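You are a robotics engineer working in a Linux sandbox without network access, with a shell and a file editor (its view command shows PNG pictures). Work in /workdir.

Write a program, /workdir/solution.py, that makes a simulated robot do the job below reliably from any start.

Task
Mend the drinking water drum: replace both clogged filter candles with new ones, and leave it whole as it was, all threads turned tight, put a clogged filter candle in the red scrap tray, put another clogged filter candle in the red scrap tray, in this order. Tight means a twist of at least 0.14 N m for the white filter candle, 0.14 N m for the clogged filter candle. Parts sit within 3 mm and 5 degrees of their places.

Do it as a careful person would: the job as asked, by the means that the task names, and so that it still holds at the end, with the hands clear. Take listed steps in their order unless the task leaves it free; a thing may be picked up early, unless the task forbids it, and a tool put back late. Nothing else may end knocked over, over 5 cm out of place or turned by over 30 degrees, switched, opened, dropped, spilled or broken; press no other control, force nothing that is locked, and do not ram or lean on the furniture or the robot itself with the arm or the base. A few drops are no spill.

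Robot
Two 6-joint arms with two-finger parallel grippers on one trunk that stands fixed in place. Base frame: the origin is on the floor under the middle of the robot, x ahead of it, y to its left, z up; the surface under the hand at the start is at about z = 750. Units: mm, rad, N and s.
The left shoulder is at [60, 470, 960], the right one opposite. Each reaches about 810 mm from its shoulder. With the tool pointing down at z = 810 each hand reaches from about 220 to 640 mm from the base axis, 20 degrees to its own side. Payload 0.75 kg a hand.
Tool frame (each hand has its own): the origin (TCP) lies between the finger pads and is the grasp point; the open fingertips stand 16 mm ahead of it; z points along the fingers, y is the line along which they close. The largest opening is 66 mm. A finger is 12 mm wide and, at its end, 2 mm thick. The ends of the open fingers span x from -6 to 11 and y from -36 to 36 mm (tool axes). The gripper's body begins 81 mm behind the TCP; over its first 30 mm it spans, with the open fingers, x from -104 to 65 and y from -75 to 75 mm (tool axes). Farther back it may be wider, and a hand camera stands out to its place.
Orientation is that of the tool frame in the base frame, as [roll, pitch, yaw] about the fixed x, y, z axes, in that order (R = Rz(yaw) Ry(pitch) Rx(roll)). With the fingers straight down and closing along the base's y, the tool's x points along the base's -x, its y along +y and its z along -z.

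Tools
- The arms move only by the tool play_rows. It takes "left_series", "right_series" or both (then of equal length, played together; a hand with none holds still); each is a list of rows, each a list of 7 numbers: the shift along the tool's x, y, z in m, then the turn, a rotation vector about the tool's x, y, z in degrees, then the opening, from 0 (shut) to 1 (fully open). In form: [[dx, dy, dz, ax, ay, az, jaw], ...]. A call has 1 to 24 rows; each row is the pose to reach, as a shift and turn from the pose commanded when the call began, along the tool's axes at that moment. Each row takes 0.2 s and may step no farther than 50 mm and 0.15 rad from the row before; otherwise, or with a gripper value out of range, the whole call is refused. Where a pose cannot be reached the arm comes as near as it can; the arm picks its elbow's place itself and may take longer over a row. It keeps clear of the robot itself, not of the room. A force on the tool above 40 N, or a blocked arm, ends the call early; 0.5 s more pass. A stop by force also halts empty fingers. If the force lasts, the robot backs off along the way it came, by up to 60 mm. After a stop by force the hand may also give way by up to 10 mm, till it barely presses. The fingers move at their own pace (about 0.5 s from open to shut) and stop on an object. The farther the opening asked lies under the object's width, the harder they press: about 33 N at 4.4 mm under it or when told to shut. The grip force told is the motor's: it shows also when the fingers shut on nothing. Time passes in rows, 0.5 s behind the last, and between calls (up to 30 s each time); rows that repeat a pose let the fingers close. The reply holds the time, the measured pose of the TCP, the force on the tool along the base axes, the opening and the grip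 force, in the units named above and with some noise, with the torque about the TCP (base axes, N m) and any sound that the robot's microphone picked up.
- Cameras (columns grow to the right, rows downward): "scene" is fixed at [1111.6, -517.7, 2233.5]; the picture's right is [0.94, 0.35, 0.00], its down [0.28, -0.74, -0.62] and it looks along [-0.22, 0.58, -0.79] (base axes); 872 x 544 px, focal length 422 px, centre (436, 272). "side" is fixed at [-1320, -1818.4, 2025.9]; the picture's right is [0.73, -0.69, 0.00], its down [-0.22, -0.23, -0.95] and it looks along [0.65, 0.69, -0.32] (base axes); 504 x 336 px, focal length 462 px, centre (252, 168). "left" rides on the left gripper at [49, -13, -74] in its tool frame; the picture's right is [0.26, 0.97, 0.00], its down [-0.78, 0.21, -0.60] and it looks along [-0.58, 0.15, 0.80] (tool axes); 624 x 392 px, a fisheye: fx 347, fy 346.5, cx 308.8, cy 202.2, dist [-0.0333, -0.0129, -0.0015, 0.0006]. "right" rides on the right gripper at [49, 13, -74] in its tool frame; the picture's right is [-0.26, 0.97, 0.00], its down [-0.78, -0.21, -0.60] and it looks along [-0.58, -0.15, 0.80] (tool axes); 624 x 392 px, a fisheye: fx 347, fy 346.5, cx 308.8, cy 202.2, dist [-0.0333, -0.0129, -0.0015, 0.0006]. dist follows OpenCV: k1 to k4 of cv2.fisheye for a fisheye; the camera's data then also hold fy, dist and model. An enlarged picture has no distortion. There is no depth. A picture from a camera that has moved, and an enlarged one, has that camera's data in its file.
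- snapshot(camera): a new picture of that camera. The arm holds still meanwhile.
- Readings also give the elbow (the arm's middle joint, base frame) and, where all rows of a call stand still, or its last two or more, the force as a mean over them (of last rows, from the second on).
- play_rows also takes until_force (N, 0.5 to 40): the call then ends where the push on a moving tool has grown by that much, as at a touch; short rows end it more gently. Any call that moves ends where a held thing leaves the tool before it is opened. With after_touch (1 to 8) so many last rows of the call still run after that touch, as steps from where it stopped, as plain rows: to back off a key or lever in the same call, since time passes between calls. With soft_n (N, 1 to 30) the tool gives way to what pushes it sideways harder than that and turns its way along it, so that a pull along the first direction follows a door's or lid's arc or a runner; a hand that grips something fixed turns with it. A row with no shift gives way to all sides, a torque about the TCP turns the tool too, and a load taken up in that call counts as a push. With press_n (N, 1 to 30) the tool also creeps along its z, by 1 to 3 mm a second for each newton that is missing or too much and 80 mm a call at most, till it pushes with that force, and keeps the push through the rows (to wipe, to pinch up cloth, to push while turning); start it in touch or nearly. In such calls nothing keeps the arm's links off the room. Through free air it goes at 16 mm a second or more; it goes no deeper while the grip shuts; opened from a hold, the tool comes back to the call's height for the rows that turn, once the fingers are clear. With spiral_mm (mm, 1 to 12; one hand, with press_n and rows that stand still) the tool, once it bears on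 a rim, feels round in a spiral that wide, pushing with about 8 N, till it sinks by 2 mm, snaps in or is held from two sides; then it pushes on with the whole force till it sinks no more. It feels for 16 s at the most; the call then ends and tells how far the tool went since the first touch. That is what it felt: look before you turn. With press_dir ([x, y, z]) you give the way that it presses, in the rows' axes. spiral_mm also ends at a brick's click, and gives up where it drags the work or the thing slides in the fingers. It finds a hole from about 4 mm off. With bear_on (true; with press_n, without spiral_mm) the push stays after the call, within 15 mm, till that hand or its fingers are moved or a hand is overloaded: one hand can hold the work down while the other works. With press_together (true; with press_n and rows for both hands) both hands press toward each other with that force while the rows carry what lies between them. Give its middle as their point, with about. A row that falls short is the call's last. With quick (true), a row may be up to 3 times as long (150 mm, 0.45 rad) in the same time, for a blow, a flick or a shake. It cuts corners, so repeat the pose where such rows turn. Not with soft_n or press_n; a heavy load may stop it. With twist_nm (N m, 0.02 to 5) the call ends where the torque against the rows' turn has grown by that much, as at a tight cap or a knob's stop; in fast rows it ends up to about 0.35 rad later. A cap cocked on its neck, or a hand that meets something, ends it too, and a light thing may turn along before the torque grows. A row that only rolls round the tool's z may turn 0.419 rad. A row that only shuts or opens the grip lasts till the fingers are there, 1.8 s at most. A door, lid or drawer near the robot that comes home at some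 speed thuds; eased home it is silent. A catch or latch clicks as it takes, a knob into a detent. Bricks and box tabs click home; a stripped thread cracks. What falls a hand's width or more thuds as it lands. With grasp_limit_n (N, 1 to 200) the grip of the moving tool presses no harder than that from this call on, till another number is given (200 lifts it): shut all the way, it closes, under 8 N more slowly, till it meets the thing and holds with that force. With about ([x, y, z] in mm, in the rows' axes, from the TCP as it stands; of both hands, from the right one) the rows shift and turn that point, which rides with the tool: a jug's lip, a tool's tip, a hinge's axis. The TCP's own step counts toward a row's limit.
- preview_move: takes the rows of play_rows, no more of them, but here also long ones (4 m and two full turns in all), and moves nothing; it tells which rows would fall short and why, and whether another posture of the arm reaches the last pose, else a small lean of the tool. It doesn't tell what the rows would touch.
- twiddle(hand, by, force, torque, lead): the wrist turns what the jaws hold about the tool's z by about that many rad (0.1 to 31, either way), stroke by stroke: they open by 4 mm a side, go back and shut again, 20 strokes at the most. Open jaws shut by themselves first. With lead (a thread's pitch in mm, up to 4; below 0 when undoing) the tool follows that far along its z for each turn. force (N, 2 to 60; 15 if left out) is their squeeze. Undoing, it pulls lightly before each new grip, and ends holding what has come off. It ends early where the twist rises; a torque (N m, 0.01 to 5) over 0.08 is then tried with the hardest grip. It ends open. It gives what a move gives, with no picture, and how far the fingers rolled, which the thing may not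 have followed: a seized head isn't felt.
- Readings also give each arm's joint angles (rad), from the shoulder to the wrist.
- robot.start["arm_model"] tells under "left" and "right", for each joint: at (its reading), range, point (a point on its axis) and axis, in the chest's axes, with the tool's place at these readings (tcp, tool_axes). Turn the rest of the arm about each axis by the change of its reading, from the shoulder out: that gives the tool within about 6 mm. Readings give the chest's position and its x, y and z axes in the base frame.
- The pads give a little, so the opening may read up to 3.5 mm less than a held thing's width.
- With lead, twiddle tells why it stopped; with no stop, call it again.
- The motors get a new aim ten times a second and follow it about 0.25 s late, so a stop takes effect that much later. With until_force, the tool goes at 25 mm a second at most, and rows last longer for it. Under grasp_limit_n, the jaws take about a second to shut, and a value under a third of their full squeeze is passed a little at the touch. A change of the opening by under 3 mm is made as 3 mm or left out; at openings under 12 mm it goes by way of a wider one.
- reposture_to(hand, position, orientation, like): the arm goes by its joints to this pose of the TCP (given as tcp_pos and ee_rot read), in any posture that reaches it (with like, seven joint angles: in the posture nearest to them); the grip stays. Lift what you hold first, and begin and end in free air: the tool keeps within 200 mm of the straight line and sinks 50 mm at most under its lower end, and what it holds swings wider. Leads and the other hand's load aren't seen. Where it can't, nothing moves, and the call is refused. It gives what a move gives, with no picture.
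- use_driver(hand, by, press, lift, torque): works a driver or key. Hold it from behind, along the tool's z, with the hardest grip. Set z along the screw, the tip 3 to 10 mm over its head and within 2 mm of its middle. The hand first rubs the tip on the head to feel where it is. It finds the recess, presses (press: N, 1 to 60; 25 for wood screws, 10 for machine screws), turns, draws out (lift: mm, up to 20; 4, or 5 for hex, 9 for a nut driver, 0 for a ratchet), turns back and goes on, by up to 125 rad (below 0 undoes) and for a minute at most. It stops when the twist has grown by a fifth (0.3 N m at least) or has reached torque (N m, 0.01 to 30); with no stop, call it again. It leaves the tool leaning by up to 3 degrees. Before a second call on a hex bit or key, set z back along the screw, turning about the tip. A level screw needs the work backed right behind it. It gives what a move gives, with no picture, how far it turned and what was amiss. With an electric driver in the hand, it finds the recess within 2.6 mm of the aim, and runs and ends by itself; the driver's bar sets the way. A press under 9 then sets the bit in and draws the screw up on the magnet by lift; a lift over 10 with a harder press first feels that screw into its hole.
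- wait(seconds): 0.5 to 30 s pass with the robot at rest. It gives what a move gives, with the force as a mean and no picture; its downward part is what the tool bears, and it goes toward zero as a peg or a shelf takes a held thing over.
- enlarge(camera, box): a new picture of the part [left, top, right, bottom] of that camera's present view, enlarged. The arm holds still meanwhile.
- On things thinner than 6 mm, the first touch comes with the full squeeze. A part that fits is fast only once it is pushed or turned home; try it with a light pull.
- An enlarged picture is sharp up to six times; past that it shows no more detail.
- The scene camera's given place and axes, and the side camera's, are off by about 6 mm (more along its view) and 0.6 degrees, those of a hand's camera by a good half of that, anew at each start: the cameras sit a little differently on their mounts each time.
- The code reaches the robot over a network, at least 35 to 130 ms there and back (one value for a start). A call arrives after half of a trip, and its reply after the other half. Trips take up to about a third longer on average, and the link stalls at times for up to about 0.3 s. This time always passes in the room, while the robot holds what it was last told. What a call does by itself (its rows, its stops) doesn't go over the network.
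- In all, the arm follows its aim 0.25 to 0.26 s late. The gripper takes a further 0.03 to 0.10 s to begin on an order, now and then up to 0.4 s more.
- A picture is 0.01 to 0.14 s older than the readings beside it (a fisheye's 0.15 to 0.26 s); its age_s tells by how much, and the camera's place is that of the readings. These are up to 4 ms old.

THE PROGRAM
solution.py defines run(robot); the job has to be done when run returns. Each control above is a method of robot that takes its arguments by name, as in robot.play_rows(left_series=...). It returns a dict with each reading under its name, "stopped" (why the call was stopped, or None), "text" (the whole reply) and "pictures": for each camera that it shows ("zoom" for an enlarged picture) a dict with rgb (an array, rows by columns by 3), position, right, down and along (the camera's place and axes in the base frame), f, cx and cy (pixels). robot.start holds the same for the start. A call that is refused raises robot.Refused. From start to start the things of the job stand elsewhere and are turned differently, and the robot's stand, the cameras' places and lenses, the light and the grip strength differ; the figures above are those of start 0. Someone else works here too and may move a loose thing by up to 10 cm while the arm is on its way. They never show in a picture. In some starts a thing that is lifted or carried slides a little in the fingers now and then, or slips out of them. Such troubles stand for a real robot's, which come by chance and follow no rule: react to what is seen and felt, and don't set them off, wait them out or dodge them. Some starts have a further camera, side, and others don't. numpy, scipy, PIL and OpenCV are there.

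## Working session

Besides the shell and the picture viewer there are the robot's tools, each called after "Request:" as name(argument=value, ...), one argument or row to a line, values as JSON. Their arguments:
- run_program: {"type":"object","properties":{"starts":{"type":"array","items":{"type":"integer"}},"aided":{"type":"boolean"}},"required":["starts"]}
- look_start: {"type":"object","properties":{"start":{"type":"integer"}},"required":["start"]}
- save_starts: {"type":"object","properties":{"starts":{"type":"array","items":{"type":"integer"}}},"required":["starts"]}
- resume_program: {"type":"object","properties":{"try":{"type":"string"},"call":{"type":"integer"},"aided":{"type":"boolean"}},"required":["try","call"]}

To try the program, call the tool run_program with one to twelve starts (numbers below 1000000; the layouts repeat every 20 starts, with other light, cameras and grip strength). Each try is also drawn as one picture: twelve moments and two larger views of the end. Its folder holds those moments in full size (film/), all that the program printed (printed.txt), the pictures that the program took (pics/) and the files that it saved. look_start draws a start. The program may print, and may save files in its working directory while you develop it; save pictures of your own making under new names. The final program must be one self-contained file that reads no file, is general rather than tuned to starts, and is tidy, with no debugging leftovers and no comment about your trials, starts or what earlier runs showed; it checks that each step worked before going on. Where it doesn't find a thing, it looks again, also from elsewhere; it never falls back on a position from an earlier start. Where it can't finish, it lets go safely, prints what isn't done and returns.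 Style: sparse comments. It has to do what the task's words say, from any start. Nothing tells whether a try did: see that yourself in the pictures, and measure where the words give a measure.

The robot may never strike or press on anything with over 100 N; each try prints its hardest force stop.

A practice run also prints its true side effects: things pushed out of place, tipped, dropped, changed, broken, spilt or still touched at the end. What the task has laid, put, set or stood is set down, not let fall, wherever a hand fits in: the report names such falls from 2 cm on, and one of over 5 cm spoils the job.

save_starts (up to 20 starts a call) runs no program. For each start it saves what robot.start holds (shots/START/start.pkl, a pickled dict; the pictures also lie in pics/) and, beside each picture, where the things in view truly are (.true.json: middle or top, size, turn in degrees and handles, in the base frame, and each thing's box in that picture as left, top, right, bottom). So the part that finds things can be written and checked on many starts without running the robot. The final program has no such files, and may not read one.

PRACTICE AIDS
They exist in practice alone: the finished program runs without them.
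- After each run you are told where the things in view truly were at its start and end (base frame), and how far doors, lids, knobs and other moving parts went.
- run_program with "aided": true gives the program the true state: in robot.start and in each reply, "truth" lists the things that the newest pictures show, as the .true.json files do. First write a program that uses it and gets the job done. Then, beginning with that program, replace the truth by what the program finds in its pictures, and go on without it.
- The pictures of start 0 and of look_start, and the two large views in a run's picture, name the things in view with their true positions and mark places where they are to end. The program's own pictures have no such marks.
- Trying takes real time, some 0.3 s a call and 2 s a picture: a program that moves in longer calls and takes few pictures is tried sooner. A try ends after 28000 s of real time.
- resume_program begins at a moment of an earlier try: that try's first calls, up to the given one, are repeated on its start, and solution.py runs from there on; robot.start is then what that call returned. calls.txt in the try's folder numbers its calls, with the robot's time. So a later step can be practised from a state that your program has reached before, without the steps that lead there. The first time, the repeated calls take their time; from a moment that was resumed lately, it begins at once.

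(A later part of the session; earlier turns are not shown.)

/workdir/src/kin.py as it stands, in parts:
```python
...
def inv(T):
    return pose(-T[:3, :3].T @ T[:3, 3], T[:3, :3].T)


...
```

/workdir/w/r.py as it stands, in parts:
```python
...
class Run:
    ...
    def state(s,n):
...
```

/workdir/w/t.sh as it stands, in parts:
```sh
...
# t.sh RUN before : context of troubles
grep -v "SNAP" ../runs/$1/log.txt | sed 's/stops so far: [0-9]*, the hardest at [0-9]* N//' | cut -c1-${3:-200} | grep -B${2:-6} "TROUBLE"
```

```bash
cd /workdir && cat src/vision.py; for s in 60 61 62 65 66 67 70 71 72 75 78 79; do echo "=== $s"; grep -E "DROP|TROUBLE" runs/024_start$s/log.txt | cut -c1-170; done
```

```text
def camera_pose(picture):
    axes = np.c_[picture['right'], picture['down'], picture['along']]
    return pose(picture['position'], Rotation.from_matrix(axes).as_matrix())


class View:
    """A picture, the place that it was taken from, and what is in the way."""

    def __init__(self, picture, T, screens=(), others=()):
        self.lens, self.T, self.others = picture, T, others
        self.rgb = cv2.GaussianBlur(picture['rgb'].astype(np.float32), (0, 0), 0.9)
        self.open = np.pad(np.ones(np.subtract(self.rgb.shape[:2], 8), np.uint8), 4)
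        for points in screens:
            cv2.fillConvexPoly(self.open, cv2.convexHull(self.pixels(points).astype(np.int32)), 0)

    @property
    def eye(self):
        return self.T[:3, 3]

    def bend(self, angle):
        """How far from the picture's centre a ray falls, in focal lengths."""
        if self.lens.get('model') != 'fisheye':
            return np.tan(np.minimum(angle, 1.5))
        return angle * np.polyval([*self.lens['dist'][::-1], 1], np.minimum(angle, 1.3) ** 2)

    def pixels(self, points):
        p, lens = apply(inv(self.T), points), self.lens
        r = norm(p[..., :2], axis=-1, keepdims=True) + 1e-9
        spot = p[..., :2] / r * self.bend(np.arctan2(r, p[..., 2:]))
        return spot * (lens['f'], lens.get('fy', lens['f'])) + (lens['cx'], lens['cy'])

    def rays(self, pixels):
        lens, angles = self.lens, np.linspace(0, 1.3, 200)
        spot = (np.asarray(pixels, float) - (lens['cx'], lens['cy'])) / (lens['f'], lens.get('fy', lens['f']))
        angle = np.interp(norm(spot, axis=-1, keepdims=True), self.bend(angles), angles)
        return np.concatenate([unit(spot) * np.sin(angle), np.cos(angle)], axis=-1) @ self.T[:3, :3].T

    def sample(self, points):
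        """The colours at a grid of points, and which of them are in sight."""
        at = self.pixels(points).astype(np.float32)
        return (cv2.remap(self.rgb, at, None, cv2.INTER_LINEAR, borderMode=cv2.BORDER_REPLICATE),
                cv2.remap(self.open, at, None, cv2.INTER_NEAREST) > 0)

    def spot(self, pixel, height):
        ray = self.rays(pixel)
        return self.eye + ray * (height - self.eye[2]) / min(ray[2], -0.1)

    def blobs(self, tint, height):
        """Where the largest patches of a tint lie, if they are at this height."""
        mask = (tinted(self.rgb, tint) > 0.5) * self.open
        _, _, stats, centres = cv2.connectedComponentsWithStats(cv2.dilate(mask, np.ones((7, 7))))
        return [self.spot(centres[k], height) for k in np.argsort(-stats[:, 4])[:8] if k and stats[k, 4] > 90]

    def outline(self, thing, T, whole=False):
        """Evenly spread points of a thing's outline in sight, a pixel's step outward at each, and the tints."""
        eye = apply(inv(T), self.eye)
        rows = thing.outline(eye)
        rows = moved(T, rows[~thing.hides(rows[:, :3], eye)])
        for other in () if whole else self.others:
            if other is not thing and not other.lost:
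                back = inv(other.T)
                rows = rows[~other.hides(apply(back, rows[:, :3]), apply(back, self.eye))]
        ray = rows[:, :3] - self.eye
        pixel = norm(ray, axis=1, keepdims=True) / self.lens['f']
        across = np.cross(rows[:, 3:6], unit(ray)) / pixel
        keep = np.diff(np.floor(np.cumsum(norm(across, axis=1)) / 5), prepend=0) > 0
        keep &= whole | self.sample(np.r_[rows[:, :3], [self.eye]][None])[1][0, :-1]
        across = unit(across) * np.sign(np.sum(across * rows[:, 6:9], axis=1, keepdims=True)) * pixel
        return rows[keep, :3], across[keep], rows[keep, 9]

    def edges(self, points, steps, tints, reach):
        """How clear an edge there is at each pixel across an outline, and its exact place."""
        s = np.arange(-reach - 3, reach + 4)
        aside = unit(np.cross(steps, points - self.eye)) * norm(steps, axis=1, keepdims=True)
        lines = points[:, None] + s[:, None] * steps[:, None]
        (a, _), (b, seen), (c, _) = (self.sample(lines + k * aside[:, None]) for k in (-1.5, 0, 1.5))
        line = (a + b + c) / 3
        slope = norm(line[:, 4:-2] - line[:, 2:-4], axis=2)
        skew = norm(a - c, axis=2)[:, 3:-3] * 2 / 3
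        contrast = np.maximum(slope - skew, 0) / (line[:, 3:-3].mean(2) + 70)
        clear = contrast ** 2 / (contrast ** 2 + 0.06 ** 2) * seen[:, 3:-3]
        for tint in (BLUE, RED):
            shade = tinted(line, tint)
            rise = np.maximum(shade[:, 1:-5], shade[:, :-6]) - np.minimum(shade[:, 5:-1], shade[:, 6:])
            clear[tints == tint] *= np.clip(0.3 + rise * 1.5, 0.3, 1)[tints == tint]
        before, after = np.roll(slope, 1, axis=1), np.roll(slope, -1, axis=1)
        clear[(slope <= before) | (slope < after)] = 0
        clear[:, [0, -1]] = 0
        return clear, s[3:-3] + np.clip((before - after) / (2 * (before + after - 2 * slope) - 1e-6), -0.5, 0.5)

    def match(self, thing, T, spread):
        """Fits a thing's outline near a pose; the columns of spread are its likely errors."""
        middle = pose(thing.MIDDLE)
        prior, x, fit = T @ middle, np.zeros(spread.shape[1]), Fit(self, thing, T)
        for widths in ((5, 3, 2, 1.3), (3, 2, 1.3), (1.3, 1)):
            points, steps, tints = self.outline(thing, fit.T)
            if len(points) < 12:
                return Fit(self, thing, T)
            normals = steps / np.sum(steps ** 2, axis=1, keepdims=True)
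            J = np.c_[normals, np.cross(points - apply(fit.T, thing.MIDDLE), normals)]
            A, rows = J @ spread, np.arange(len(points))
            reach = int(np.clip(3 * norm(A, axis=1).max(), 10, 70)) if widths[0] == 5 else 12
            clear, place = self.edges(points, steps, tints, reach)
            tries = np.random.default_rng(0).normal(size=(2000 if widths[0] == 5 else 1, len(x))) * 1.3
            tries[0] = 0
            for width in widths:
                mass, pull = gaussian_filter1d([clear, clear * place], width, mode='constant') * width * 2.5
                for _ in range(3):
                    at = np.clip(np.rint(tries @ A.T).astype(int) + reach, 0, 2 * reach)
                    score = np.minimum(mass[rows, at], 1).sum(1) - np.sum((x + tries) ** 2, axis=1)
                    best = np.argsort(-score)[:60]
                    m, p = mass[rows, at[best]] + 1e-9, pull[rows, at[best]]
                    weight = m / (m + 0.3) / 2
                    H = (A.T * weight[:, None]) @ A + np.eye(len(x))
                    tries = np.linalg.solve(H, ((weight * p / m) @ A - x)[..., None])[..., 0]
            x = x + tries[0]
            glare = self.sample(points[:, None] + [[-3], [0], [3]] * steps[:, None])[0].min((1, 2)) > 243
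            marks = np.c_[np.minimum(m[0] * 1.2, 1), 1 - 0.6 * glare, tints]
            fit = Fit(self, thing, nudged(prior, spread @ x) @ inv(middle), J.T * weight[0] @ J, marks)
        return fit

    def track(self, thing, T, spread):
        """A fit near a pose, or farther off where that is clearly better."""
        fit = self.match(thing, T, spread)
        if fit.support < 0.72:
            far = self.match(thing, self.match(thing, T, 3 * spread).T, spread)
            if far.support > fit.support + 0.08:
                return far
        return fit

    def scan(self, thing, guesses, radius=40):
        """The likeliest poses of a thing within a level shift of some guesses."""
        slopes = cv2.Sobel(self.rgb, -1, 1, 0) + 1j * cv2.Sobel(self.rgb, -1, 0, 1)
        faint = 0.2 * (self.rgb.mean(2) + 70)
        grain = np.sum(slopes ** 2, 2) / (np.sum(abs(slopes) ** 2, 2) + faint ** 2) * self.open
        grain = cv2.GaussianBlur(np.dstack([grain.real, grain.imag]).astype(np.float32), (0, 0), 2.5)
        found = []
        for T in guesses:
            points, steps, _ = self.outline(thing, T, whole=True)
            if len(points) < 12:
                continue
            points, steps = (v[::len(points) // 50 + 1] for v in (points, steps))
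            across = (self.pixels(points + steps) - self.pixels(points)) @ (1, 1j)
            step = max(norm(steps, axis=1).mean() * 4, radius / 20)
            line = np.arange(-radius, radius + step, step)
            shifts = np.array(list(itertools.product(line, line, [0])))
            seen = cv2.remap(grain, self.pixels(points + shifts[:, None]).astype(np.float32), None, cv2.INTER_LINEAR)
            score = np.mean((seen @ (1, 1j) * np.exp(-2j * np.angle(across))).real, axis=1)
            found.append((score.max(), shifted(T, shifts[score.argmax()])))
        best = []
        for _, T in sorted(found, key=lambda f: -f[0]):
            if len(best) < 8 and all(norm(gap(T, B) * [1, 1, 0.3, 60, 60, 60]) > 15 for B in best):
                best.append(T)
        return best

    def find(self, thing, guesses, radius=40):
        """The best fit of a thing around some guesses, or None."""
        fits = [self.match(thing, T, loose(6, 3)) for T in self.scan(thing, guesses, radius)]
        fits = [fit for fit in fits if fit.sure and thing.admits(fit)]
        return max(fits, key=lambda fit: fit.hits.sum() * fit.support, default=None)


class Fit:
    """A thing's pose in a view, with marks for its outline's points: the edge found, the edge due, the tint."""

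    def __init__(self, view, thing, T, information=np.zeros((6, 6)), marks=np.zeros((0, 3))):
        self.view, self.thing, self.T, self.information = view, thing, T, information
        self.hits, self.due, self.tints = marks.T
        self.support = self.hits.sum() / (self.due.sum() + 8)
        self.sure = self.support > 0.5

    def share(self, tint):
        return self.hits[self.tints == tint].sum() / (self.due[self.tints == tint].sum() + 2)


def tinted(rgb, tint):
    """How surely colours are of a tint, from 0 to 1."""
    r, g, b = np.moveaxis(np.log(rgb + 25), -1, 0)
    if tint == BLUE:
        return np.clip((b - r - 0.15) / 0.3, 0, 1)
    return np.clip((r - g - 1.5 * np.maximum(g - b, 0) - 0.15) / 0.3, 0, 1)
=== 60
   DROP 0
!! TROUBLE the clogged candle slipped out of the left hand ['lay_aside', '_drop', 'check_loads']
   DROP 1
!! TROUBLE the clogged candle slipped out of the left hand ['lay_aside', '_drop', 'check_loads']
   DROP 2
!! TROUBLE the clogged candle slipped out of the left hand ['lay_aside', '_drop', 'check_loads']
=== 61
   DROP 0
!! TROUBLE the clogged candle slipped out of the left hand ['lay_aside', '_drop', 'check_loads']
!! TROUBLE the left hand has no proper grip ['lay_aside', 'fetch', 'fetch', 'fish_out', 'close_on']
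!! TROUBLE the left hand has no free way ['lay_aside', 'fetch', 'fetch', 'lay', 'go']
!! TROUBLE the left hand has no free way ['lay_aside', 'fetch', 'fetch', 'lay', 'go']
!! TROUBLE the left hand has no free way ['lay_aside', 'fetch', 'fetch', 'lay', 'go']
!! TROUBLE the left hand has no free way ['lay_aside', 'fetch', 'fetch', 'lay', 'go']
!! TROUBLE the left hand has no free way ['lay_aside', 'fetch', 'fetch', 'lay', 'go']
   DROP 1
!! TROUBLE the clogged candle slipped out of the left hand ['lay_aside', '_drop', 'check_loads']
   DROP 2
!! TROUBLE the clogged candle slipped out of the left hand ['lay_aside', '_drop', 'check_loads']
!! TROUBLE the left hand has no proper grip ['lay_aside', 'lay_aside', 'fetch', 'fetch', 'fish_out', 'close_on']
!! TROUBLE the left hand has no proper grip ['lay_aside', 'lay_aside', 'fetch', 'fetch', 'fish_out', 'close_on']
!! TROUBLE the left hand has no proper grip ['lay_aside', 'lay_aside', 'fetch', 'fetch', 'fish_out', 'close_on']
!! TROUBLE the left hand has no free way ['lay_aside', 'lay_aside', 'fetch', 'fetch', 'pick_up', 'wrapped', 'choose', 'park', 'go']
!! TROUBLE the left hand has no free way ['lay_aside', 'lay_aside', 'fetch', 'fetch', 'pick_up', 'wrapped', 'choose', 'park', 'go']
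!! TROUBLE the left hand has no free way ['lay_aside', 'lay_aside', 'fetch', 'fetch', 'pick_up', 'wrapped', 'choose', 'park', 'go']
=== 62
   DROP 0
!! TROUBLE the clogged candle slipped out of the left hand ['lay_aside', '_drop', 'check_loads']
!! TROUBLE the left hand has no proper grip ['lay_aside', 'fetch', 'fetch', 'fish_out', 'close_on']
!! TROUBLE the left arm was stopped ['lay_aside', 'fetch', 'fetch', 'fish_out', 'close_on', 'move', 'follow', 'play', 'ended']
!! TROUBLE neither hand can take the clogged candle ['lay_aside', 'fetch', 'fetch']
!! TROUBLE neither hand can take the clogged candle ['lay_aside', 'fetch', 'fetch']
!! TROUBLE neither hand can take the clogged candle ['lay_aside', 'fetch', 'fetch']
!! TROUBLE the left arm was stopped ['lay_aside', 'fetch', 'fetch', 'fish_out', 'close_on', 'move', 'follow', 'play', 'ended']
   DROP 1
!! TROUBLE the clogged candle slipped out of the left hand ['lay_aside', '_drop', 'check_loads']
   DROP 2
!! TROUBLE the clogged candle slipped out of the left hand ['lay_aside', '_drop', 'check_loads']
!! TROUBLE the clogged candle cannot be found ['lay_aside', 'lay_aside', 'fetch', 'seek']
!! TROUBLE the left hand has no proper grip ['lay_aside', 'lay_aside', 'fetch', 'fetch', 'fish_out', 'close_on']
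!! TROUBLE the left hand has no proper grip ['lay_aside', 'lay_aside', 'fetch', 'fetch', 'fish_out', 'close_on']
!! TROUBLE the left hand has no proper grip ['lay_aside', 'lay_aside', 'fetch', 'fetch', 'fish_out', 'close_on']
!! TROUBLE the left hand has no proper grip ['lay_aside', 'lay_aside', 'fetch', 'fetch', 'fish_out', 'close_on']
!! TROUBLE the left hand has no proper grip ['lay_aside', 'lay_aside', 'fetch', 'fetch', 'fish_out', 'close_on']
=== 65
   DROP 0
!! TROUBLE the clogged candle slipped out of the left hand ['lay_aside', '_drop', 'check_loads']
   DROP 1
!! TROUBLE the clogged candle slipped out of the left hand ['lay_aside', '_drop', 'check_loads']
   DROP 2
!! TROUBLE the clogged candle slipped out of the left hand ['lay_aside', '_drop', 'check_loads']
!! TROUBLE the left hand has no proper grip ['lay_aside', 'lay_aside', 'fetch', 'fetch', 'fish_out', 'close_on']
!! TROUBLE the left arm was stopped ['lay_aside', 'lay_aside', 'fetch', 'fetch', 'fish_out', 'close_on', 'move', 'follow', 'play', 'ended']
!! TROUBLE the left hand has no proper grip ['lay_aside', 'lay_aside', 'fetch', 'fetch', 'fish_out', 'close_on']
!! TROUBLE the left hand has no proper grip ['lay_aside', 'lay_aside', 'fetch', 'fetch', 'fish_out', 'close_on']
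!! TROUBLE the left hand has no proper grip ['lay_aside', 'lay_aside', 'fetch', 'fetch', 'fish_out', 'close_on']
!! TROUBLE the clogged candle has moved ['lay_aside', 'lay_aside', 'fetch', 'fetch', 'fish_out', 'close_on']
!! TROUBLE the left arm was stopped ['lay_aside', 'lay_aside', 'fetch', 'fetch', 'fish_out', 'close_on', 'move', 'follow', 'play', 'ended']
=== 66
   DROP 0
!! TROUBLE the clogged candle slipped out of the left hand ['lay_aside', '_drop', 'check_loads']
   DROP 1
!! TROUBLE the clogged candle slipped out of the left hand ['lay_aside', '_drop', 'check_loads']
   DROP 2
!! TROUBLE the clogged candle slipped out of the left hand ['lay_aside', '_drop', 'check_loads']
!! TROUBLE the left hand has no free way ['lay_aside', 'lay_aside', 'fetch', 'fetch', 'pick_up', 'wrapped', 'choose', 'park', 'go']
=== 67
   DROP 0
!! TROUBLE the clogged candle slipped out of the left hand ['lay_aside', '_drop', 'check_loads']
   DROP 1
!! TROUBLE the clogged candle slipped out of the left hand ['lay_aside', '_drop', 'check_loads']
   DROP 2
!! TROUBLE the clogged candle slipped out of the left hand ['lay_aside', '_drop', 'check_loads']
!! TROUBLE the left hand has no proper grip ['lay_aside', 'lay_aside', 'fetch', 'fetch', 'fish_out', 'close_on']
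!! TROUBLE the left hand has no proper grip ['lay_aside', 'lay_aside', 'fetch', 'fetch', 'fish_out', 'close_on']
!! TROUBLE the clogged candle was not seen at its place ['lay_aside', 'lay_aside', 'fetch', 'fetch', 'fish_out', 'close_on', 'see']
=== 70
   DROP 0
!! TROUBLE the clogged candle slipped out of the left hand ['lay_aside', '_drop', 'check_loads']
!! TROUBLE the left hand has no proper grip ['lay_aside', 'fetch', 'fetch', 'fish_out', 'close_on']
!! TROUBLE the left hand has no proper grip ['lay_aside', 'fetch', 'fetch', 'fish_out', 'close_on']
!! TROUBLE the left hand has no proper grip ['lay_aside', 'fetch', 'fetch', 'fish_out', 'close_on']
   DROP 1
!! TROUBLE the clogged candle slipped out of the left hand ['lay_aside', '_drop', 'check_loads']
   DROP 2
!! TROUBLE the clogged candle slipped out of the left hand ['lay_aside', '_drop', 'check_loads']
!! TROUBLE the clogged candle was not seen at its place ['lay_aside', 'lay_aside', 'fetch', 'fetch', 'lay', 'see']
!! TROUBLE the clogged candle cannot be found ['lay_aside', 'lay_aside', 'fetch', 'seek']
!! TROUBLE the clogged candle cannot be found ['lay_aside', 'lay_aside', 'fetch', 'seek']
!! TROUBLE the clogged candle cannot be found ['lay_aside', 'lay_aside', 'fetch', 'seek']
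!! TROUBLE the clogged candle cannot be found ['lay_aside', 'lay_aside', 'fetch', 'seek']
!! TROUBLE the clogged candle cannot be found ['lay_aside', 'lay_aside', 'fetch', 'seek']
!! TROUBLE the clogged candle cannot be found ['lay_aside', 'lay_aside', 'fetch', 'seek']
!! TROUBLE the clogged candle cannot be found ['lay_aside', 'lay_aside', 'fetch', 'seek']
!! TROUBLE the clogged candle cannot be found ['lay_aside', 'lay_aside', 'fetch', 'seek']
=== 71
   DROP 0
!! TROUBLE the clogged candle slipped out of the left hand ['lay_aside', '_drop', 'check_loads']
!! TROUBLE the left hand has no proper grip ['lay_aside', 'fetch', 'fetch', 'fish_out', 'close_on']
!! TROUBLE the left hand has no proper grip ['lay_aside', 'fetch', 'fetch', 'fish_out', 'close_on']
!! TROUBLE the left hand has no proper grip ['lay_aside', 'fetch', 'fetch', 'fish_out', 'close_on']
!! TROUBLE the left hand has no proper grip ['lay_aside', 'fetch', 'fetch', 'fish_out', 'close_on']
   DROP 1
!! TROUBLE the clogged candle slipped out of the left hand ['lay_aside', '_drop', 'check_loads']
!! TROUBLE the left hand has no proper grip ['lay_aside', 'fetch', 'fetch', 'fish_out', 'close_on']
!! TROUBLE the left hand has no proper grip ['lay_aside', 'fetch', 'fetch', 'fish_out', 'close_on']
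!! TROUBLE the left hand has no proper grip ['lay_aside', 'fetch', 'fetch', 'fish_out', 'close_on']
   DROP 2
!! TROUBLE the clogged candle slipped out of the left hand ['lay_aside', '_drop', 'check_loads']
!! TROUBLE the left arm was stopped ['lay_aside', 'lay_aside', 'fetch', 'fetch', 'fish_out', 'close_on', 'move', 'follow', 'play', 'ended']
!! TROUBLE the left arm was stopped ['lay_aside', 'lay_aside', 'fetch', 'fetch', 'fish_out', 'close_on', 'move', 'follow', 'play', 'ended']
!! TROUBLE the left hand has no proper grip ['lay_aside', 'lay_aside', 'fetch', 'fetch', 'fish_out', 'close_on']
!! TROUBLE the left hand has no proper grip ['lay_aside', 'lay_aside', 'fetch', 'fetch', 'fish_out', 'close_on']
!! TROUBLE the clogged candle was not seen at its place ['lay_aside', 'lay_aside', 'fetch', 'fetch', 'fish_out', 'close_on', 'see']
=== 72
   DROP 0
!! TROUBLE the clogged candle slipped out of the left hand ['lay_aside', '_drop', 'check_loads']
!! TROUBLE the left arm was stopped ['lay_aside', 'fetch', 'fetch', 'fish_out', 'close_on', 'move', 'follow', 'play', 'ended']
!! TROUBLE the left hand has no proper grip ['lay_aside', 'fetch', 'fetch', 'fish_out', 'close_on']
!! TROUBLE the left hand has no proper grip ['lay_aside', 'fetch', 'fetch', 'fish_out', 'close_on']
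!! TROUBLE the left hand has no proper grip ['lay_aside', 'fetch', 'fetch', 'fish_out', 'close_on']
   DROP 1
!! TROUBLE the clogged candle slipped out of the left hand ['lay_aside', '_drop', 'check_loads']
!! TROUBLE the left hand has no proper grip ['lay_aside', 'fetch', 'fetch', 'fish_out', 'close_on']
!! TROUBLE the left hand has no proper grip ['lay_aside', 'fetch', 'fetch', 'fish_out', 'close_on']
!! TROUBLE the left hand has no proper grip ['lay_aside', 'fetch', 'fetch', 'fish_out', 'close_on']
!! TROUBLE the left hand has no proper grip ['lay_aside', 'fetch', 'fetch', 'fish_out', 'close_on']
!! TROUBLE the left hand has no proper grip ['lay_aside', 'fetch', 'fetch', 'fish_out', 'close_on']
!! TROUBLE the left hand has no proper grip ['lay_aside', 'fetch', 'fetch', 'fish_out', 'close_on']
!! TROUBLE the left hand has no proper grip ['lay_aside', 'fetch', 'fetch', 'fish_out', 'close_on']
!! TROUBLE the left hand has no proper grip ['lay_aside', 'fetch', 'fetch', 'fish_out', 'close_on']
!! TROUBLE the clogged candle slipped out of the right hand ['lay_aside', 'fetch', 'fetch', 'pick_up', 'move', 'follow', 'play', 'ended', 'check_loads']
=== 75
   DROP 0
!! TROUBLE the clogged candle slipped out of the left hand ['lay_aside', '_drop', 'check_loads']
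!! TROUBLE the left hand has no proper grip ['lay_aside', 'fetch', 'fetch', 'fish_out', 'close_on']
!! TROUBLE the left hand has no proper grip ['lay_aside', 'fetch', 'fetch', 'fish_out', 'close_on']
!! TROUBLE the left hand has no proper grip ['lay_aside', 'fetch', 'fetch', 'fish_out', 'close_on']
!! TROUBLE the left hand has no proper grip ['lay_aside', 'fetch', 'fetch', 'fish_out', 'close_on']
!! TROUBLE the left hand has no free way ['lay_aside', 'fetch', 'fetch', 'lay', 'go']
!! TROUBLE the left hand has no free way ['lay_aside', 'fetch', 'fetch', 'lay', 'go']
!! TROUBLE the left hand has no free way ['lay_aside', 'fetch', 'fetch', 'lay', 'go']
   DROP 1
!! TROUBLE the clogged candle slipped out of the left hand ['lay_aside', '_drop', 'check_loads']
!! TROUBLE the left hand has no proper grip ['lay_aside', 'fetch', 'fetch', 'fish_out', 'close_on']
!! TROUBLE the left hand has no proper grip ['lay_aside', 'fetch', 'fetch', 'fish_out', 'close_on']
!! TROUBLE the left hand has no proper grip ['lay_aside', 'fetch', 'fetch', 'fish_out', 'close_on']
!! TROUBLE the left hand has no proper grip ['lay_aside', 'fetch', 'fetch', 'fish_out', 'close_on']
!! TROUBLE the left hand has no proper grip ['lay_aside', 'fetch', 'fetch', 'fish_out', 'close_on']
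!! TROUBLE the left hand has no proper grip ['lay_aside', 'fetch', 'fetch', 'fish_out', 'close_on']
=== 78
   DROP 0
!! TROUBLE the clogged candle slipped out of the left hand ['lay_aside', '_drop', 'check_loads']
!! TROUBLE the left hand has no proper grip ['lay_aside', 'fetch', 'fetch', 'fish_out', 'close_on']
!! TROUBLE the left hand has no proper grip ['lay_aside', 'fetch', 'fetch', 'fish_out', 'close_on']
!! TROUBLE the left hand has no proper grip ['lay_aside', 'fetch', 'fetch', 'fish_out', 'close_on']
!! TROUBLE the left hand has no proper grip ['lay_aside', 'fetch', 'fetch', 'fish_out', 'close_on']
!! TROUBLE the left hand has no proper grip ['lay_aside', 'fetch', 'fetch', 'fish_out', 'close_on']
!! TROUBLE the left hand has no proper grip ['lay_aside', 'fetch', 'fetch', 'fish_out', 'close_on']
!! TROUBLE the left hand has no proper grip ['lay_aside', 'fetch', 'fetch', 'fish_out', 'close_on']
!! TROUBLE the left hand has no proper grip ['lay_aside', 'fetch', 'fetch', 'fish_out', 'close_on']
!! TROUBLE the left hand has no proper grip ['lay_aside', 'fetch', 'fetch', 'fish_out', 'close_on']
!! TROUBLE the left hand has no proper grip ['lay_aside', 'fetch', 'fetch', 'fish_out', 'close_on']
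!! TROUBLE the left arm was stopped ['lay_aside', 'fetch', 'fetch', 'fish_out', 'close_on', 'move', 'follow', 'play', 'ended']
!! TROUBLE the left arm was stopped ['lay_aside', 'fetch', 'fetch', 'fish_out', 'close_on', 'move', 'follow', 'play', 'ended']
!! TROUBLE the left hand has no proper grip ['lay_aside', 'fetch', 'fetch', 'fish_out', 'close_on']
!! TROUBLE the left hand has no proper grip ['lay_aside', 'fetch', 'fetch', 'fish_out', 'close_on']
=== 79
   DROP 0
!! TROUBLE the clogged candle slipped out of the left hand ['lay_aside', '_drop', 'check_loads']
!! TROUBLE the left hand has no proper grip ['lay_aside', 'fetch', 'fetch', 'fish_out', 'close_on']
!! TROUBLE the left hand has no proper grip ['lay_aside', 'fetch', 'fetch', 'fish_out', 'close_on']
   DROP 1
!! TROUBLE the clogged candle slipped out of the left hand ['lay_aside', '_drop', 'check_loads']
   DROP 2
!! TROUBLE the clogged candle slipped out of the left hand ['lay_aside', '_drop', 'check_loads']
!! TROUBLE the left hand has no proper grip ['lay_aside', 'lay_aside', 'fetch', 'fetch', 'fish_out', 'close_on']
!! TROUBLE the left hand has no proper grip ['lay_aside', 'lay_aside', 'fetch', 'fetch', 'fish_out', 'close_on']
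!! TROUBLE the left hand has no proper grip ['lay_aside', 'lay_aside', 'fetch', 'fetch', 'fish_out', 'close_on']
!! TROUBLE the left hand has no proper grip ['lay_aside', 'lay_aside', 'fetch', 'fetch', 'fish_out', 'close_on']
!! TROUBLE the left hand has no proper grip ['lay_aside', 'lay_aside', 'fetch', 'fetch', 'fish_out', 'close_on']
!! TROUBLE the left hand has no proper grip ['lay_aside', 'lay_aside', 'fetch', 'fetch', 'fish_out', 'close_on']
```

```bash
cd /workdir/w && grep -n "DROP" ../runs/024_start78/log.txt; awk '/DROP 0/{f=1} f' ../runs/024_start78/log.txt | sed 's/stops so far: [0-9]*, the hardest at [0-9]* N//' | cut -c1-210 | head -90
```

```text
226:   DROP 0
   DROP 0
#159 t314.5 _drop.grip l 2 [516.5, 208.7, 1042.2] q [ 0.54  0.47  0.98 -0.06  1.49  1.78] F [-13.7, 8.1, -6.6] tw -0.02 w 57.6 heard: thud
!! TROUBLE the clogged candle slipped out of the left hand ['lay_aside', '_drop', 'check_loads']
== lay_aside ['clogged0'] try 1 t314.5
     plan [ 0.6   0.38  1.2  -0.    1.55  0.32] [ 445.  207. 1013.] [ 0. -0. -1.]
#160 t320.1 look_at.go l 21 [444.6, 208.5, 1016.1] q [ 0.62  0.38  1.2  -0.06  1.57  0.32] F [17.0, -11.5, 2.5] tw -0.03 w 57.6
#161 SNAP l seek.look_at drum[705,427,780]y-91t0 whit[435,-195,826]y-90t0 whit[435,-285,826]y-90t0 clog[528,297,849]y-92t0 clog[491,263,806]y-23t92 DRUM[526,247,838]y-92t0
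     find clogged0 0.63/74 [492.7 262.2 806.2] tilt 89.7 err [ 1.7 -0.8  0.2]
     track clogged0 0.62/74 [492.8 262.3 805.9] tilt 89.1 err [ 1.8 -0.7 -0.1] moved [ 0.1  0.1 -0.3] 
     track drum 0.72/313 [528.7 247.6 837.6] tilt 0.3 yaw 89.6 err [ 2.7  0.6 -0.4] moved [-1.7  0.3 -0.4] 
     gauge [26.9 19.7]
#162 t330.5 park.go l 17 [336.3, 389.6, 1281.6] q [ 0.31 -0.47  1.4  -0.04  1.51 -0.01] F [4.4, -3.7, 4.8] tw -0.04 w 57.6
     plan [ 0.54  0.88  0.59 -0.16  1.92  2.74] [516. 241. 964.] [-0.13  0.25 -0.96]
#163 t341.1 fish_out.grip l 2 [335.4, 390.3, 1281.6] q [ 0.31 -0.47  1.4  -0.04  1.51 -0.01] F [3.8, -3.1, 4.6] tw -0.04 w 57.6
#164 t346.7 fish_out.go l 24 [511.4, 263.5, 1061.3] q [ 0.5   0.54  0.79 -0.18  1.82  2.07] F [-20.5, 11.9, -11.8] tw 0.1 w 57.6
#165 t349.5 fish_out.go l 11 [521.2, 228.8, 946.8] q [ 0.56  0.89  0.57 -0.22  1.93  2.75] F [-24.4, 16.6, -5.7] tw 0.04 w 57.6
#166 t351.6 fish_out.move l 7 [519.1, 230.6, 880.1] q [ 0.56  0.88  0.82 -0.2   1.7   2.8 ] F [5.1, -3.6, 4.6] tw 0.05 w 57.6
#167 SNAP l close_on.see drum[705,427,780]y-91t0 whit[435,-195,826]y-90t0 whit[435,-285,826]y-90t0 clog[528,297,849]y-92t0 clog[491,263,806]y-23t92 DRUM[526,247,838]y-92t0 filt[846,44,892]y-90t0
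     track clogged0 0.82/134 [495.  264.5 807. ] tilt 89.0 err [4.  1.5 1. ] moved [2.3 2.3 1. ] 
#168 t353.2 close_on.move l 4 [520.8, 233.2, 848.4] q [ 0.55  0.87  0.93 -0.2   1.57  2.75] F [15.6, -9.6, 1.5] tw -0.02 w 57.6
#169 SNAP l close_on.see drum[705,427,780]y-91t0 whit[435,-195,826]y-90t0 whit[435,-285,826]y-90t0 clog[528,297,849]y-92t0 clog[491,263,806]y-23t92 DRUM[526,247,838]y-92t0 filt[846,44,892]y-90t0
     track clogged0 0.75/152 [494.1 263.6 806.9] tilt 88.7 err [3.1 0.6 0.9] moved [-1.  -0.9 -0.1] 
#170 t355.1 close_on.move l 5 [518.0, 242.6, 818.1] q [ 0.54  0.87  1.03 -0.21  1.45  2.79] F [19.3, -12.6, 0.0] tw 0.14 w 57.6
#171 t356.3 close_on.grip l 2 [517.8, 242.7, 817.9] q [ 0.54  0.87  1.04 -0.21  1.45  2.79] F [0.9, -1.6, -0.7] tw 0.05 w 51.9
!! TROUBLE the left hand has no proper grip ['lay_aside', 'fetch', 'fetch', 'fish_out', 'close_on']
#172 t357.3 release.press l 2 [517.8, 242.8, 817.9] q [ 0.54  0.87  1.04 -0.21  1.45  2.79] F [9.4, -6.0, 3.2] tw 0.11 w 51.9
#173 t358.3 release.grip l 2 [517.9, 242.8, 817.5] q [ 0.54  0.87  1.04 -0.21  1.45  2.79] F [7.8, -5.3, 2.2] tw 0.09 w 57.9
#174 t360.7 release.move l 9 [520.8, 225.9, 875.3] q [ 0.56  0.87  0.84 -0.2   1.66  2.76] F [-17.9, 11.9, -2.8] tw -0.06 w 57.9
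== lay_aside ['clogged0'] try 2 t360.7
#175 t363.0 park.go l 6 [525.9, 222.0, 930.3] q [ 0.56  0.78  0.82 -0.2   1.67  2.75] F [5.4, -2.3, -4.8] tw -0.04 w 57.9
#176 t368.4 park.go l 24 [409.7, 349.2, 1228.8] q [ 0.38 -0.17  1.26 -0.08  1.55  0.68] F [9.9, -5.6, 13.3] tw -0.05 w 57.9
#177 t371.2 park.go l 11 [331.0, 391.3, 1283.5] q [ 0.32 -0.48  1.4  -0.05  1.51 -0.01] F [5.5, -1.4, 7.3] tw -0.02 w 57.9
     plan [ 0.53  0.89  0.57 -0.15  1.93  2.72] [518. 241. 966.] [-0.14  0.25 -0.96]
#178 t381.3 fish_out.grip l 2 [330.6, 391.4, 1283.3] q [ 0.32 -0.48  1.41 -0.05  1.51 -0.01] F [3.9, -1.1, 3.8] tw -0.04 w 57.9
#179 t386.9 fish_out.go l 24 [509.4, 266.4, 1068.7] q [ 0.49  0.53  0.78 -0.17  1.84  2.06] F [-20.8, 12.1, -12.2] tw 0.04 w 57.9
#180 t389.7 fish_out.go l 11 [521.9, 231.9, 952.7] q [ 0.55  0.89  0.56 -0.21  1.95  2.74] F [-25.5, 16.2, -6.6] tw 0.1 w 57.9
#181 t392.0 fish_out.move l 8 [521.5, 230.0, 880.1] q [ 0.55  0.89  0.8  -0.19  1.71  2.77] F [5.6, -2.6, 6.2] tw -0.02 w 57.9
#182 SNAP l close_on.see drum[705,427,780]y-91t0 whit[435,-195,826]y-90t0 whit[435,-285,826]y-90t0 clog[527,297,849]y-91t0 clog[488,260,805]y40t92 DRUM[526,247,838]y-91t0 filt[846,44,892]y-90t0
     track clogged0 0.81/132 [492.  263.3 805.6] tilt 89.1 err [4.  3.3 0.6] moved [-2.1 -0.4 -1.3] 
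#183 t393.6 close_on.move l 4 [518.9, 228.7, 848.8] q [ 0.56  0.91  0.86 -0.19  1.63  2.78] F [4.5, -1.8, 5.1] tw 0.01 w 57.9
#184 SNAP l close_on.see drum[705,427,780]y-91t0 whit[435,-195,826]y-90t0 whit[435,-285,826]y-90t0 clog[527,297,849]y-91t0 clog[488,260,805]y40t92 DRUM[526,247,838]y-91t0 filt[846,44,892]y-90t0
     track clogged0 0.69/150 [492.2 262.5 806.4] tilt 88.9 err [4.2 2.5 1.4] moved [ 0.2 -0.7  0.7] 
#185 t395.7 close_on.move l 5 [517.9, 240.0, 821.2] q [ 0.54  0.91  0.96 -0.2   1.53  2.78] F [8.2, -5.2, 3.6] tw 0.03 w 57.9
#186 t396.7 close_on.move l 2 [516.0, 241.4, 814.2] q [ 0.55  0.92  0.97 -0.21  1.52  2.78] F [4.2, -1.6, 4.6] tw -0.01 w 57.9
#187 t397.7 close_on.move l 2 [513.7, 237.8, 814.4] q [ 0.55  0.92  0.97 -0.2   1.52  2.79] F [-15.2, 11.8, -1.0] tw 0.0 w 57.9
#188 t398.7 close_on.move l 2 [514.7, 237.9, 814.0] q [ 0.55  0.92  0.97 -0.19  1.52  2.79] F [-7.3, 4.0, -1.5] tw -0.01 w 57.9
#189 t399.7 close_on.move l 2 [516.7, 240.1, 816.3] q [ 0.55  0.92  0.96 -0.2   1.52  2.75] F [-5.6, 3.1, -2.4] tw -0.01 w 57.9
#190 t401.0 close_on.grip l 2 [517.1, 240.6, 816.5] q [ 0.55  0.92  0.96 -0.21  1.52  2.75] F [2.8, -2.4, -0.1] tw -0.01 w 52.8
!! TROUBLE the left hand has no proper grip ['lay_aside', 'fetch', 'fetch', 'fish_out', 'close_on']
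#191 t402.0 release.press l 2 [517.5, 240.5, 816.3] q [ 0.55  0.91  0.96 -0.21  1.52  2.75] F [19.0, -12.9, 5.2] tw -0.02 w 52.8
#192 t403.0 release.grip l 2 [517.4, 240.6, 816.2] q [ 0.55  0.91  0.96 -0.21  1.52  2.75] F [-1.6, 1.1, 0.6] tw -0.09 w 57.6
#193 t405.2 release.move l 8 [524.4, 219.8, 881.7] q [ 0.57  0.94  0.7  -0.2   1.76  2.74] F [-23.8, 16.4, -2.7] tw -0.05 w 57.6
== lay_aside ['clogged0'] try 3 t405.2
#194 t410.9 park.go l 24 [422.3, 344.7, 1213.8] q [ 0.38 -0.1   1.23 -0.09  1.58  0.68] F [11.2, -6.4, 12.2] tw -0.03 w 57.6
#195 t413.7 park.go l 11 [337.3, 389.3, 1275.6] q [ 0.31 -0.46  1.41 -0.04  1.51 -0.01] F [6.4, -5.0, 13.3] tw -0.03 w 57.6
     plan [ 0.53  0.91  0.54 -0.14  1.96  2.7 ] [516. 241. 966.] [-0.16  0.24 -0.96]
#196 t424.1 fish_out.grip l 2 [337.3, 389.8, 1275.0] q [ 0.31 -0.46  1.41 -0.04  1.51 -0.01] F [3.4, -2.6, 5.8] tw -0.03 w 57.6
#197 t429.7 fish_out.go l 24 [508.4, 267.8, 1067.0] q [ 0.48  0.53  0.78 -0.15  1.84  2.  ] F [-20.2, 12.1, -12.0] tw 0.07 w 57.6
#198 t432.5 fish_out.go l 11 [520.8, 232.0, 948.6] q [ 0.55  0.9   0.54 -0.2   1.96  2.72] F [8.2, -4.6, 5.4] tw 0.0 w 57.6
#199 t434.6 fish_out.move l 7 [519.6, 230.9, 875.0] q [ 0.55  0.91  0.78 -0.18  1.74  2.75] F [5.9, -2.1, 5.0] tw -0.0 w 57.6
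#200 t435.6 fish_out.move l 2 [519.2, 230.9, 875.6] q [ 0.55  0.91  0.77 -0.18  1.74  2.75] F [-9.8, 6.8, -4.0] tw 0.02 w 57.6
#201 SNAP l close_on.see drum[705,427,780]y-91t0 whit[435,-195,826]y-90t0 whit[435,-285,826]y-90t0 clog[527,297,849]y-91t0 clog[489,261,805]y41t92 DRUM[526,247,838]y-91t0 filt[846,44,892]y-90t0
     track clogged0 0.80/135 [493.4 264.7 806.6] tilt 89.1 err [4.4 3.7 1.6] moved [1.2 2.1 0.2] 
#202 t437.1 close_on.move l 3 [520.5, 232.3, 847.4] q [ 0.54  0.93  0.82 -0.17  1.67  2.77] F [-2.8, 1.3, 3.5] tw 0.02 w 57.6
#203 SNAP l close_on.see drum[705,427,780]y-91t0 whit[435,-195,826]y-90t0 whit[435,-285,826]y-90t0 clog[527,297,849]y-91t0 clog[489,261,805]y41t92 DRUM[526,247,838]y-91t0 filt[846,44,892]y-90t0
     track clogged0 0.67/150 [492.5 263.4 805.8] tilt 89.1 err [3.5 2.4 0.8] moved [-0.8 -1.2 -0.8] 
#204 t439.1 close_on.move l 5 [518.4, 241.1, 818.8] q [ 0.53  0.93  0.92 -0.18  1.56  2.78] F [12.2, -9.3, 0.8] tw 0.04 w 57.6
#205 t440.1 close_on.move l 2 [515.6, 243.8, 813.0] q [ 0.53  0.93  0.95 -0.18  1.55  2.75] F [11.8, -6.5, -2.0] tw -0.01 w 57.6
#206 t441.2 close_on.move l 2 [516.0, 241.2, 815.5] q [ 0.54  0.93  0.94 -0.18  1.55  2.78] F [-6.8, 6.2, -4.9] tw 0.05 w 57.6
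#207 t442.4 close_on.grip l 2 [515.9, 240.6, 817.0] q [ 0.54  0.93  0.93 -0.18  1.56  2.78] F [-7.3, 5.2, 0.7] tw -0.02 w 51.6
!! TROUBLE the left hand has no proper grip ['lay_aside', 'fetch', 'fetch', 'fish_out', 'close_on']
#208 t443.4 release.press l 2 [515.9, 240.6, 817.1] q [ 0.54  0.93  0.93 -0.18  1.56  2.78] F [-8.4, 5.1, -0.7] tw -0.03 w 51.6
#209 t444.6 release.grip l 2 [515.8, 240.6, 817.1] q [ 0.54  0.93  0.93 -0.18  1.56  2.78] F [7.7, -4.4, 0.1] tw 0.01 w 57.6
#210 t446.9 release.move l 8 [526.1, 223.2, 882.6] q [ 0.55  0.97  0.64 -0.18  1.81  2.74] F [-25.3, 16.3, -2.8] tw -0.02 w 57.6
== lay_aside ['clogged0'] try 4 t446.9
#211 t452.6 park.go l 24 [422.6, 343.7, 1218.8] q [ 0.38 -0.1   1.21 -0.08  1.58  0.68] F [11.6, -5.4, 12.8] tw -0.05 w 57.6
#212 t455.4 park.go l 11 [337.1, 389.4, 1279.3] q [ 0.31 -0.47  1.4  -0.04  1.51 -0.01] F [4.1, -4.0, 6.6] tw -0.03 w 57.6
     plan [ 0.53  0.91  0.53 -0.13  1.96  2.72] [517. 241. 965.] [-0.16  0.24 -0.96]
#213 t465.8 fish_out.grip l 2 [336.2, 390.1, 1279.2] q [ 0.31 -0.47  1.41 -0.04  1.51 -0.01] F [3.2, -2.4, 2.9] tw -0.06 w 57.6
#214 t471.3 fish_out.go l 24 [511.4, 264.7, 1061.7] q [ 0.49  0.57  0.73 -0.16  1.87  2.05] F [-21.3, 12.8, -12.8] tw 0.06 w 57.6
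#215 t474.1 fish_out.go l 11 [521.4, 231.5, 946.2] q [ 0.55  0.93  0.49 -0.19  1.99  2.73] F [-24.3, 15.6, -5.4] tw 0.08 w 57.6
#216 t476.2 fish_out.move l 7 [520.5, 230.2, 874.1] q [ 0.55  0.92  0.76 -0.17  1.74  2.77] F [12.9, -7.4, 3.3] tw 0.0 w 57.6
#217 t477.2 fish_out.move l 2 [519.6, 231.2, 872.6] q [ 0.55  0.92  0.77 -0.17  1.74  2.74] F [10.1, -6.3, -0.2] tw -0.03 w 57.6
#218 t478.2 fish_out.move l 2 [520.3, 232.8, 872.3] q [ 0.54  0.92  0.77 -0.17  1.74  2.74] F [14.3, -8.3, -1.6] tw -0.05 w 57.6
#219 t479.2 fish_out.move l 2 [521.0, 232.9, 876.4] q [ 0.54  0.91  0.77 -0.17  1.74  2.76] F [25.4, -16.2, -0.6] tw 0.06 w 57.6
#220 SNAP l close_on.see drum[705,427,780]y-91t0 whit[435,-195,826]y-90t0 whit[435,-285,826]y-90t0 clog[527,297,849]y-91t0 clog[489,261,805]y40t92 DRUM[526,247,838]y-91t0 filt[846,44,892]y-90t0
     track clogged0 0.78/136 [492.2 262.3 806.2] tilt 89.1 err [3.2 1.3 1.2] moved [-0.3 -1.1  0.4] 
#221 t480.7 close_on.move l 3 [521.8, 229.8, 856.6] q [ 0.55  0.91  0.82 -0.17  1.66  2.77] F [5.4, -3.0, 5.2] tw 0.04 w 57.6
#222 t481.8 close_on.move l 2 [518.8, 229.8, 846.8] q [ 0.55  0.93  0.82 -0.17  1.67  2.77] F [-20.0, 14.1, -0.6] tw 0.02 w 57.6
#223 SNAP l close_on.see drum[705,427,780]y-91t0 whit[435,-195,826]y-90t0 whit[435,-285,826]y-90t0 clog[527,297,849]y-91t0 clog[489,261,805]y40t92 DRUM[526,247,838]y-91t0 filt[846,44,892]y-90t0
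```

```bash
cd /workdir/w && cat r.py; cat > t70.py <<'EOF'
import sys,pickle,numpy as np
from r import *
for s in (60,61,62,65,66,67,70,71,72,75,78,79):
    R=Run(f'024_start{s}')
    L=R.LOG
    for i,e in enumerate(L):
        if e['name']=='play_rows' and 'fish_out' in e['who'] and e['who'][-1]=='grip' and 'close_on' in e['who']:
            side='left' if 'left_series' in e['kw'] else 'right'
            if e['kw'][side+'_series'][0][6]!=0: continue
            a=e['arms'][side]
            J=R.state(e['n'])
            arm=getattr(J,side)
            c=e['things']['clogged0'][0]
            G=inv(c)@arm.T
            depth=G[2,3]; slant=np.degrees(np.arccos(G[2,2]))
            nxt=L[i+1]['who'][-2:]
            print(s,e['n'],side[0],'w',e['r'][side+'_gripper_width'],'depth %.0f slant %.0f'%(depth,slant),'ydot %.2f'%G[2,1],'tcp in cand',G[:3,3].round(1),'ctilt %.0f'%np.degrees(np.arccos(-c[2,2])),'z',c[2,3].round(),nxt)
EOF
python3 t70.py
```

```text
# helpers for full runs (3-tuple logs)
import pickle,sys,os,glob,json,time
os.environ['DEVLOG']='/dev/null'
from lib import grid
src=''.join(open(f'/workdir/src/{f}.py').read() for f in 'kin things vision arm room survey job'.split()); exec(src)
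np.set_printoptions(precision=2,suppress=True,linewidth=200)
class Run:
    def __init__(s,name):
        s.name=name; s.start,s.LOG,s.EV=pickle.load(open(f'/workdir/runs/{name}/log.pkl','rb'))
        class Rb: start=s.start
        s.Rb=Rb; s.job=j=Job(Rb)
        s.T=dict(lid=j.lid,tray=j.tray,drum=j.drum,**{f'new{k}':j.new[k] for k in (0,1)},**{f'clogged{k}':j.clogged[k] for k in (0,1)})
    def state(s,n):
        "job as it was when call n was made"
        e=s.LOG[n-1]; j=s.job
        j.things=[s.T[k] for k in e['things']]
        for k,(T,lost) in e['things'].items(): s.T[k].T,s.T[k].lost=T.copy(),lost
        j.drum.candles=[c and s.T[c[0]] for c in e['sockets']]
        for c in e['sockets']:
            if c: s.T[c[0]].undone=c[1]
        for a in j.arms:
            st=e['arms'][a.side]; a.raw,a.slack,a.width,a.command,a.hold,a.jaw=st['raw'],st['slack'],st['width'],st['command'],st['hold'],st['jaw']; a.correct(st['error']); a.held=st['held'] and s.T[st['held']]
        return e
    def view(s,n):
        e=s.state(n); a=s.job.arms[e['kw']['camera']=='right']; s.Rb.snapshot=lambda camera:e['r']
        v=a.look(); v.n=n; v.truth=e['r'].get('truth',[]); return v
def show(v,fits,sc=1,txt=''):
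    im=v.lens['rgb'].copy(); im[v.open==0]=(im[v.open==0]*0.7+[0,0,50]).astype(np.uint8)
    im=cv2.resize(im,None,fx=sc,fy=sc,interpolation=cv2.INTER_CUBIC if sc>1 else cv2.INTER_AREA)
    for f in fits:
        P,S,t=v.outline(f.thing,f.T)
        if not len(P): continue
        cl,pl=v.edges(P,S,t,6); H=(cl*np.exp(-pl**2/2)).max(1)
        for u,h in zip(v.pixels(P),H): cv2.circle(im,tuple(np.rint(((u+.5)*sc-.5)*16).astype(int)),int(16*max(1.2,sc*.9)),(0,255,0) if h>.4 else (255,0,255),-1,cv2.LINE_AA,4)
    cv2.putText(im,f"{getattr(v,'n','')} "+' '.join(f'{f.support:.2f}' for f in fits)+txt,(5,18),0,0.55,(255,255,0),2); return imTraceback (most recent call last):
  File "/workdir/w/t70.py", line 12, in <module>
    arm=getattr(J,side)
AttributeError: 'dict' object has no attribute 'left'
```

```bash
cd /workdir/w && sed -i "s/J=R.state(e\['n'\])/R.state(e['n']); J=R.job/" t70.py && python3 t70.py
```

```text
60 165 l w 46.1 depth 23 slant 0 ydot 0.00 tcp in cand [-0.2 -0.3 22.8] ctilt 0 z 926.0 ['fish_out', 'move']
60 190 l w 46.4 depth 65 slant 93 ydot 0.04 tcp in cand [-8.2 -1.6 64.9] ctilt 92 z 806.0 ['fish_out', 'move']
60 259 l w 46.1 depth 81 slant 107 ydot -0.03 tcp in cand [-8.9  2.7 80.8] ctilt 91 z 806.0 ['fish_out', 'move']
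61 182 l w 51.8 depth 90 slant 108 ydot -0.20 tcp in cand [-8.1  0.9 89.8] ctilt 101 z 801.0 ['release', 'press']
61 196 l w 49.9 depth 95 slant 112 ydot -0.06 tcp in cand [-9.1  0.6 95.3] ctilt 101 z 800.0 ['fish_out', 'move']
61 277 l w 49.6 depth 94 slant 108 ydot 0.02 tcp in cand [-7.2 -1.8 94.3] ctilt 92 z 804.0 ['fish_out', 'move']
61 342 l w 51.1 depth 97 slant 107 ydot 0.08 tcp in cand [-7.6 -1.  97.3] ctilt 92 z 803.0 ['release', 'press']
61 359 l w 50.2 depth 93 slant 109 ydot 0.17 tcp in cand [-7.3 -0.1 93. ] ctilt 91 z 801.0 ['release', 'press']
61 384 l w 51.1 depth 97 slant 109 ydot 0.00 tcp in cand [-9.2 -0.2 96.9] ctilt 92 z 803.0 ['release', 'press']
61 405 l w 49.8 depth 94 slant 110 ydot 0.03 tcp in cand [-6.8 -2.4 93.7] ctilt 92 z 803.0 ['fish_out', 'move']
62 197 l w 51.1 depth 91 slant 95 ydot -0.09 tcp in cand [-8.9  0.9 91.3] ctilt 92 z 804.0 ['release', 'press']
62 251 l w 50.0 depth 97 slant 116 ydot -0.17 tcp in cand [-4.9  0.8 97.1] ctilt 93 z 802.0 ['fish_out', 'move']
62 320 l w 46.1 depth 89 slant 109 ydot -0.03 tcp in cand [-9.5  1.2 88.8] ctilt 91 z 804.0 ['fish_out', 'move']
62 418 l w 50.6 depth 96 slant 110 ydot 0.19 tcp in cand [-7.8  1.1 95.9] ctilt 91 z 805.0 ['release', 'press']
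62 435 l w 50.9 depth 97 slant 114 ydot 0.19 tcp in cand [-8.1  1.  97. ] ctilt 92 z 804.0 ['release', 'press']
62 453 l w 51.5 depth 96 slant 115 ydot 0.19 tcp in cand [-8.7 -0.4 96.1] ctilt 91 z 805.0 ['release', 'press']
62 472 l w 50.8 depth 97 slant 113 ydot 0.19 tcp in cand [-7.3 -0.4 97.4] ctilt 91 z 804.0 ['release', 'press']Traceback (most recent call last):
  File "/workdir/w/t70.py", line 16, in <module>
    nxt=L[i+1]['who'][-2:]
        ~^^^^^
IndexError: list index out of range
```

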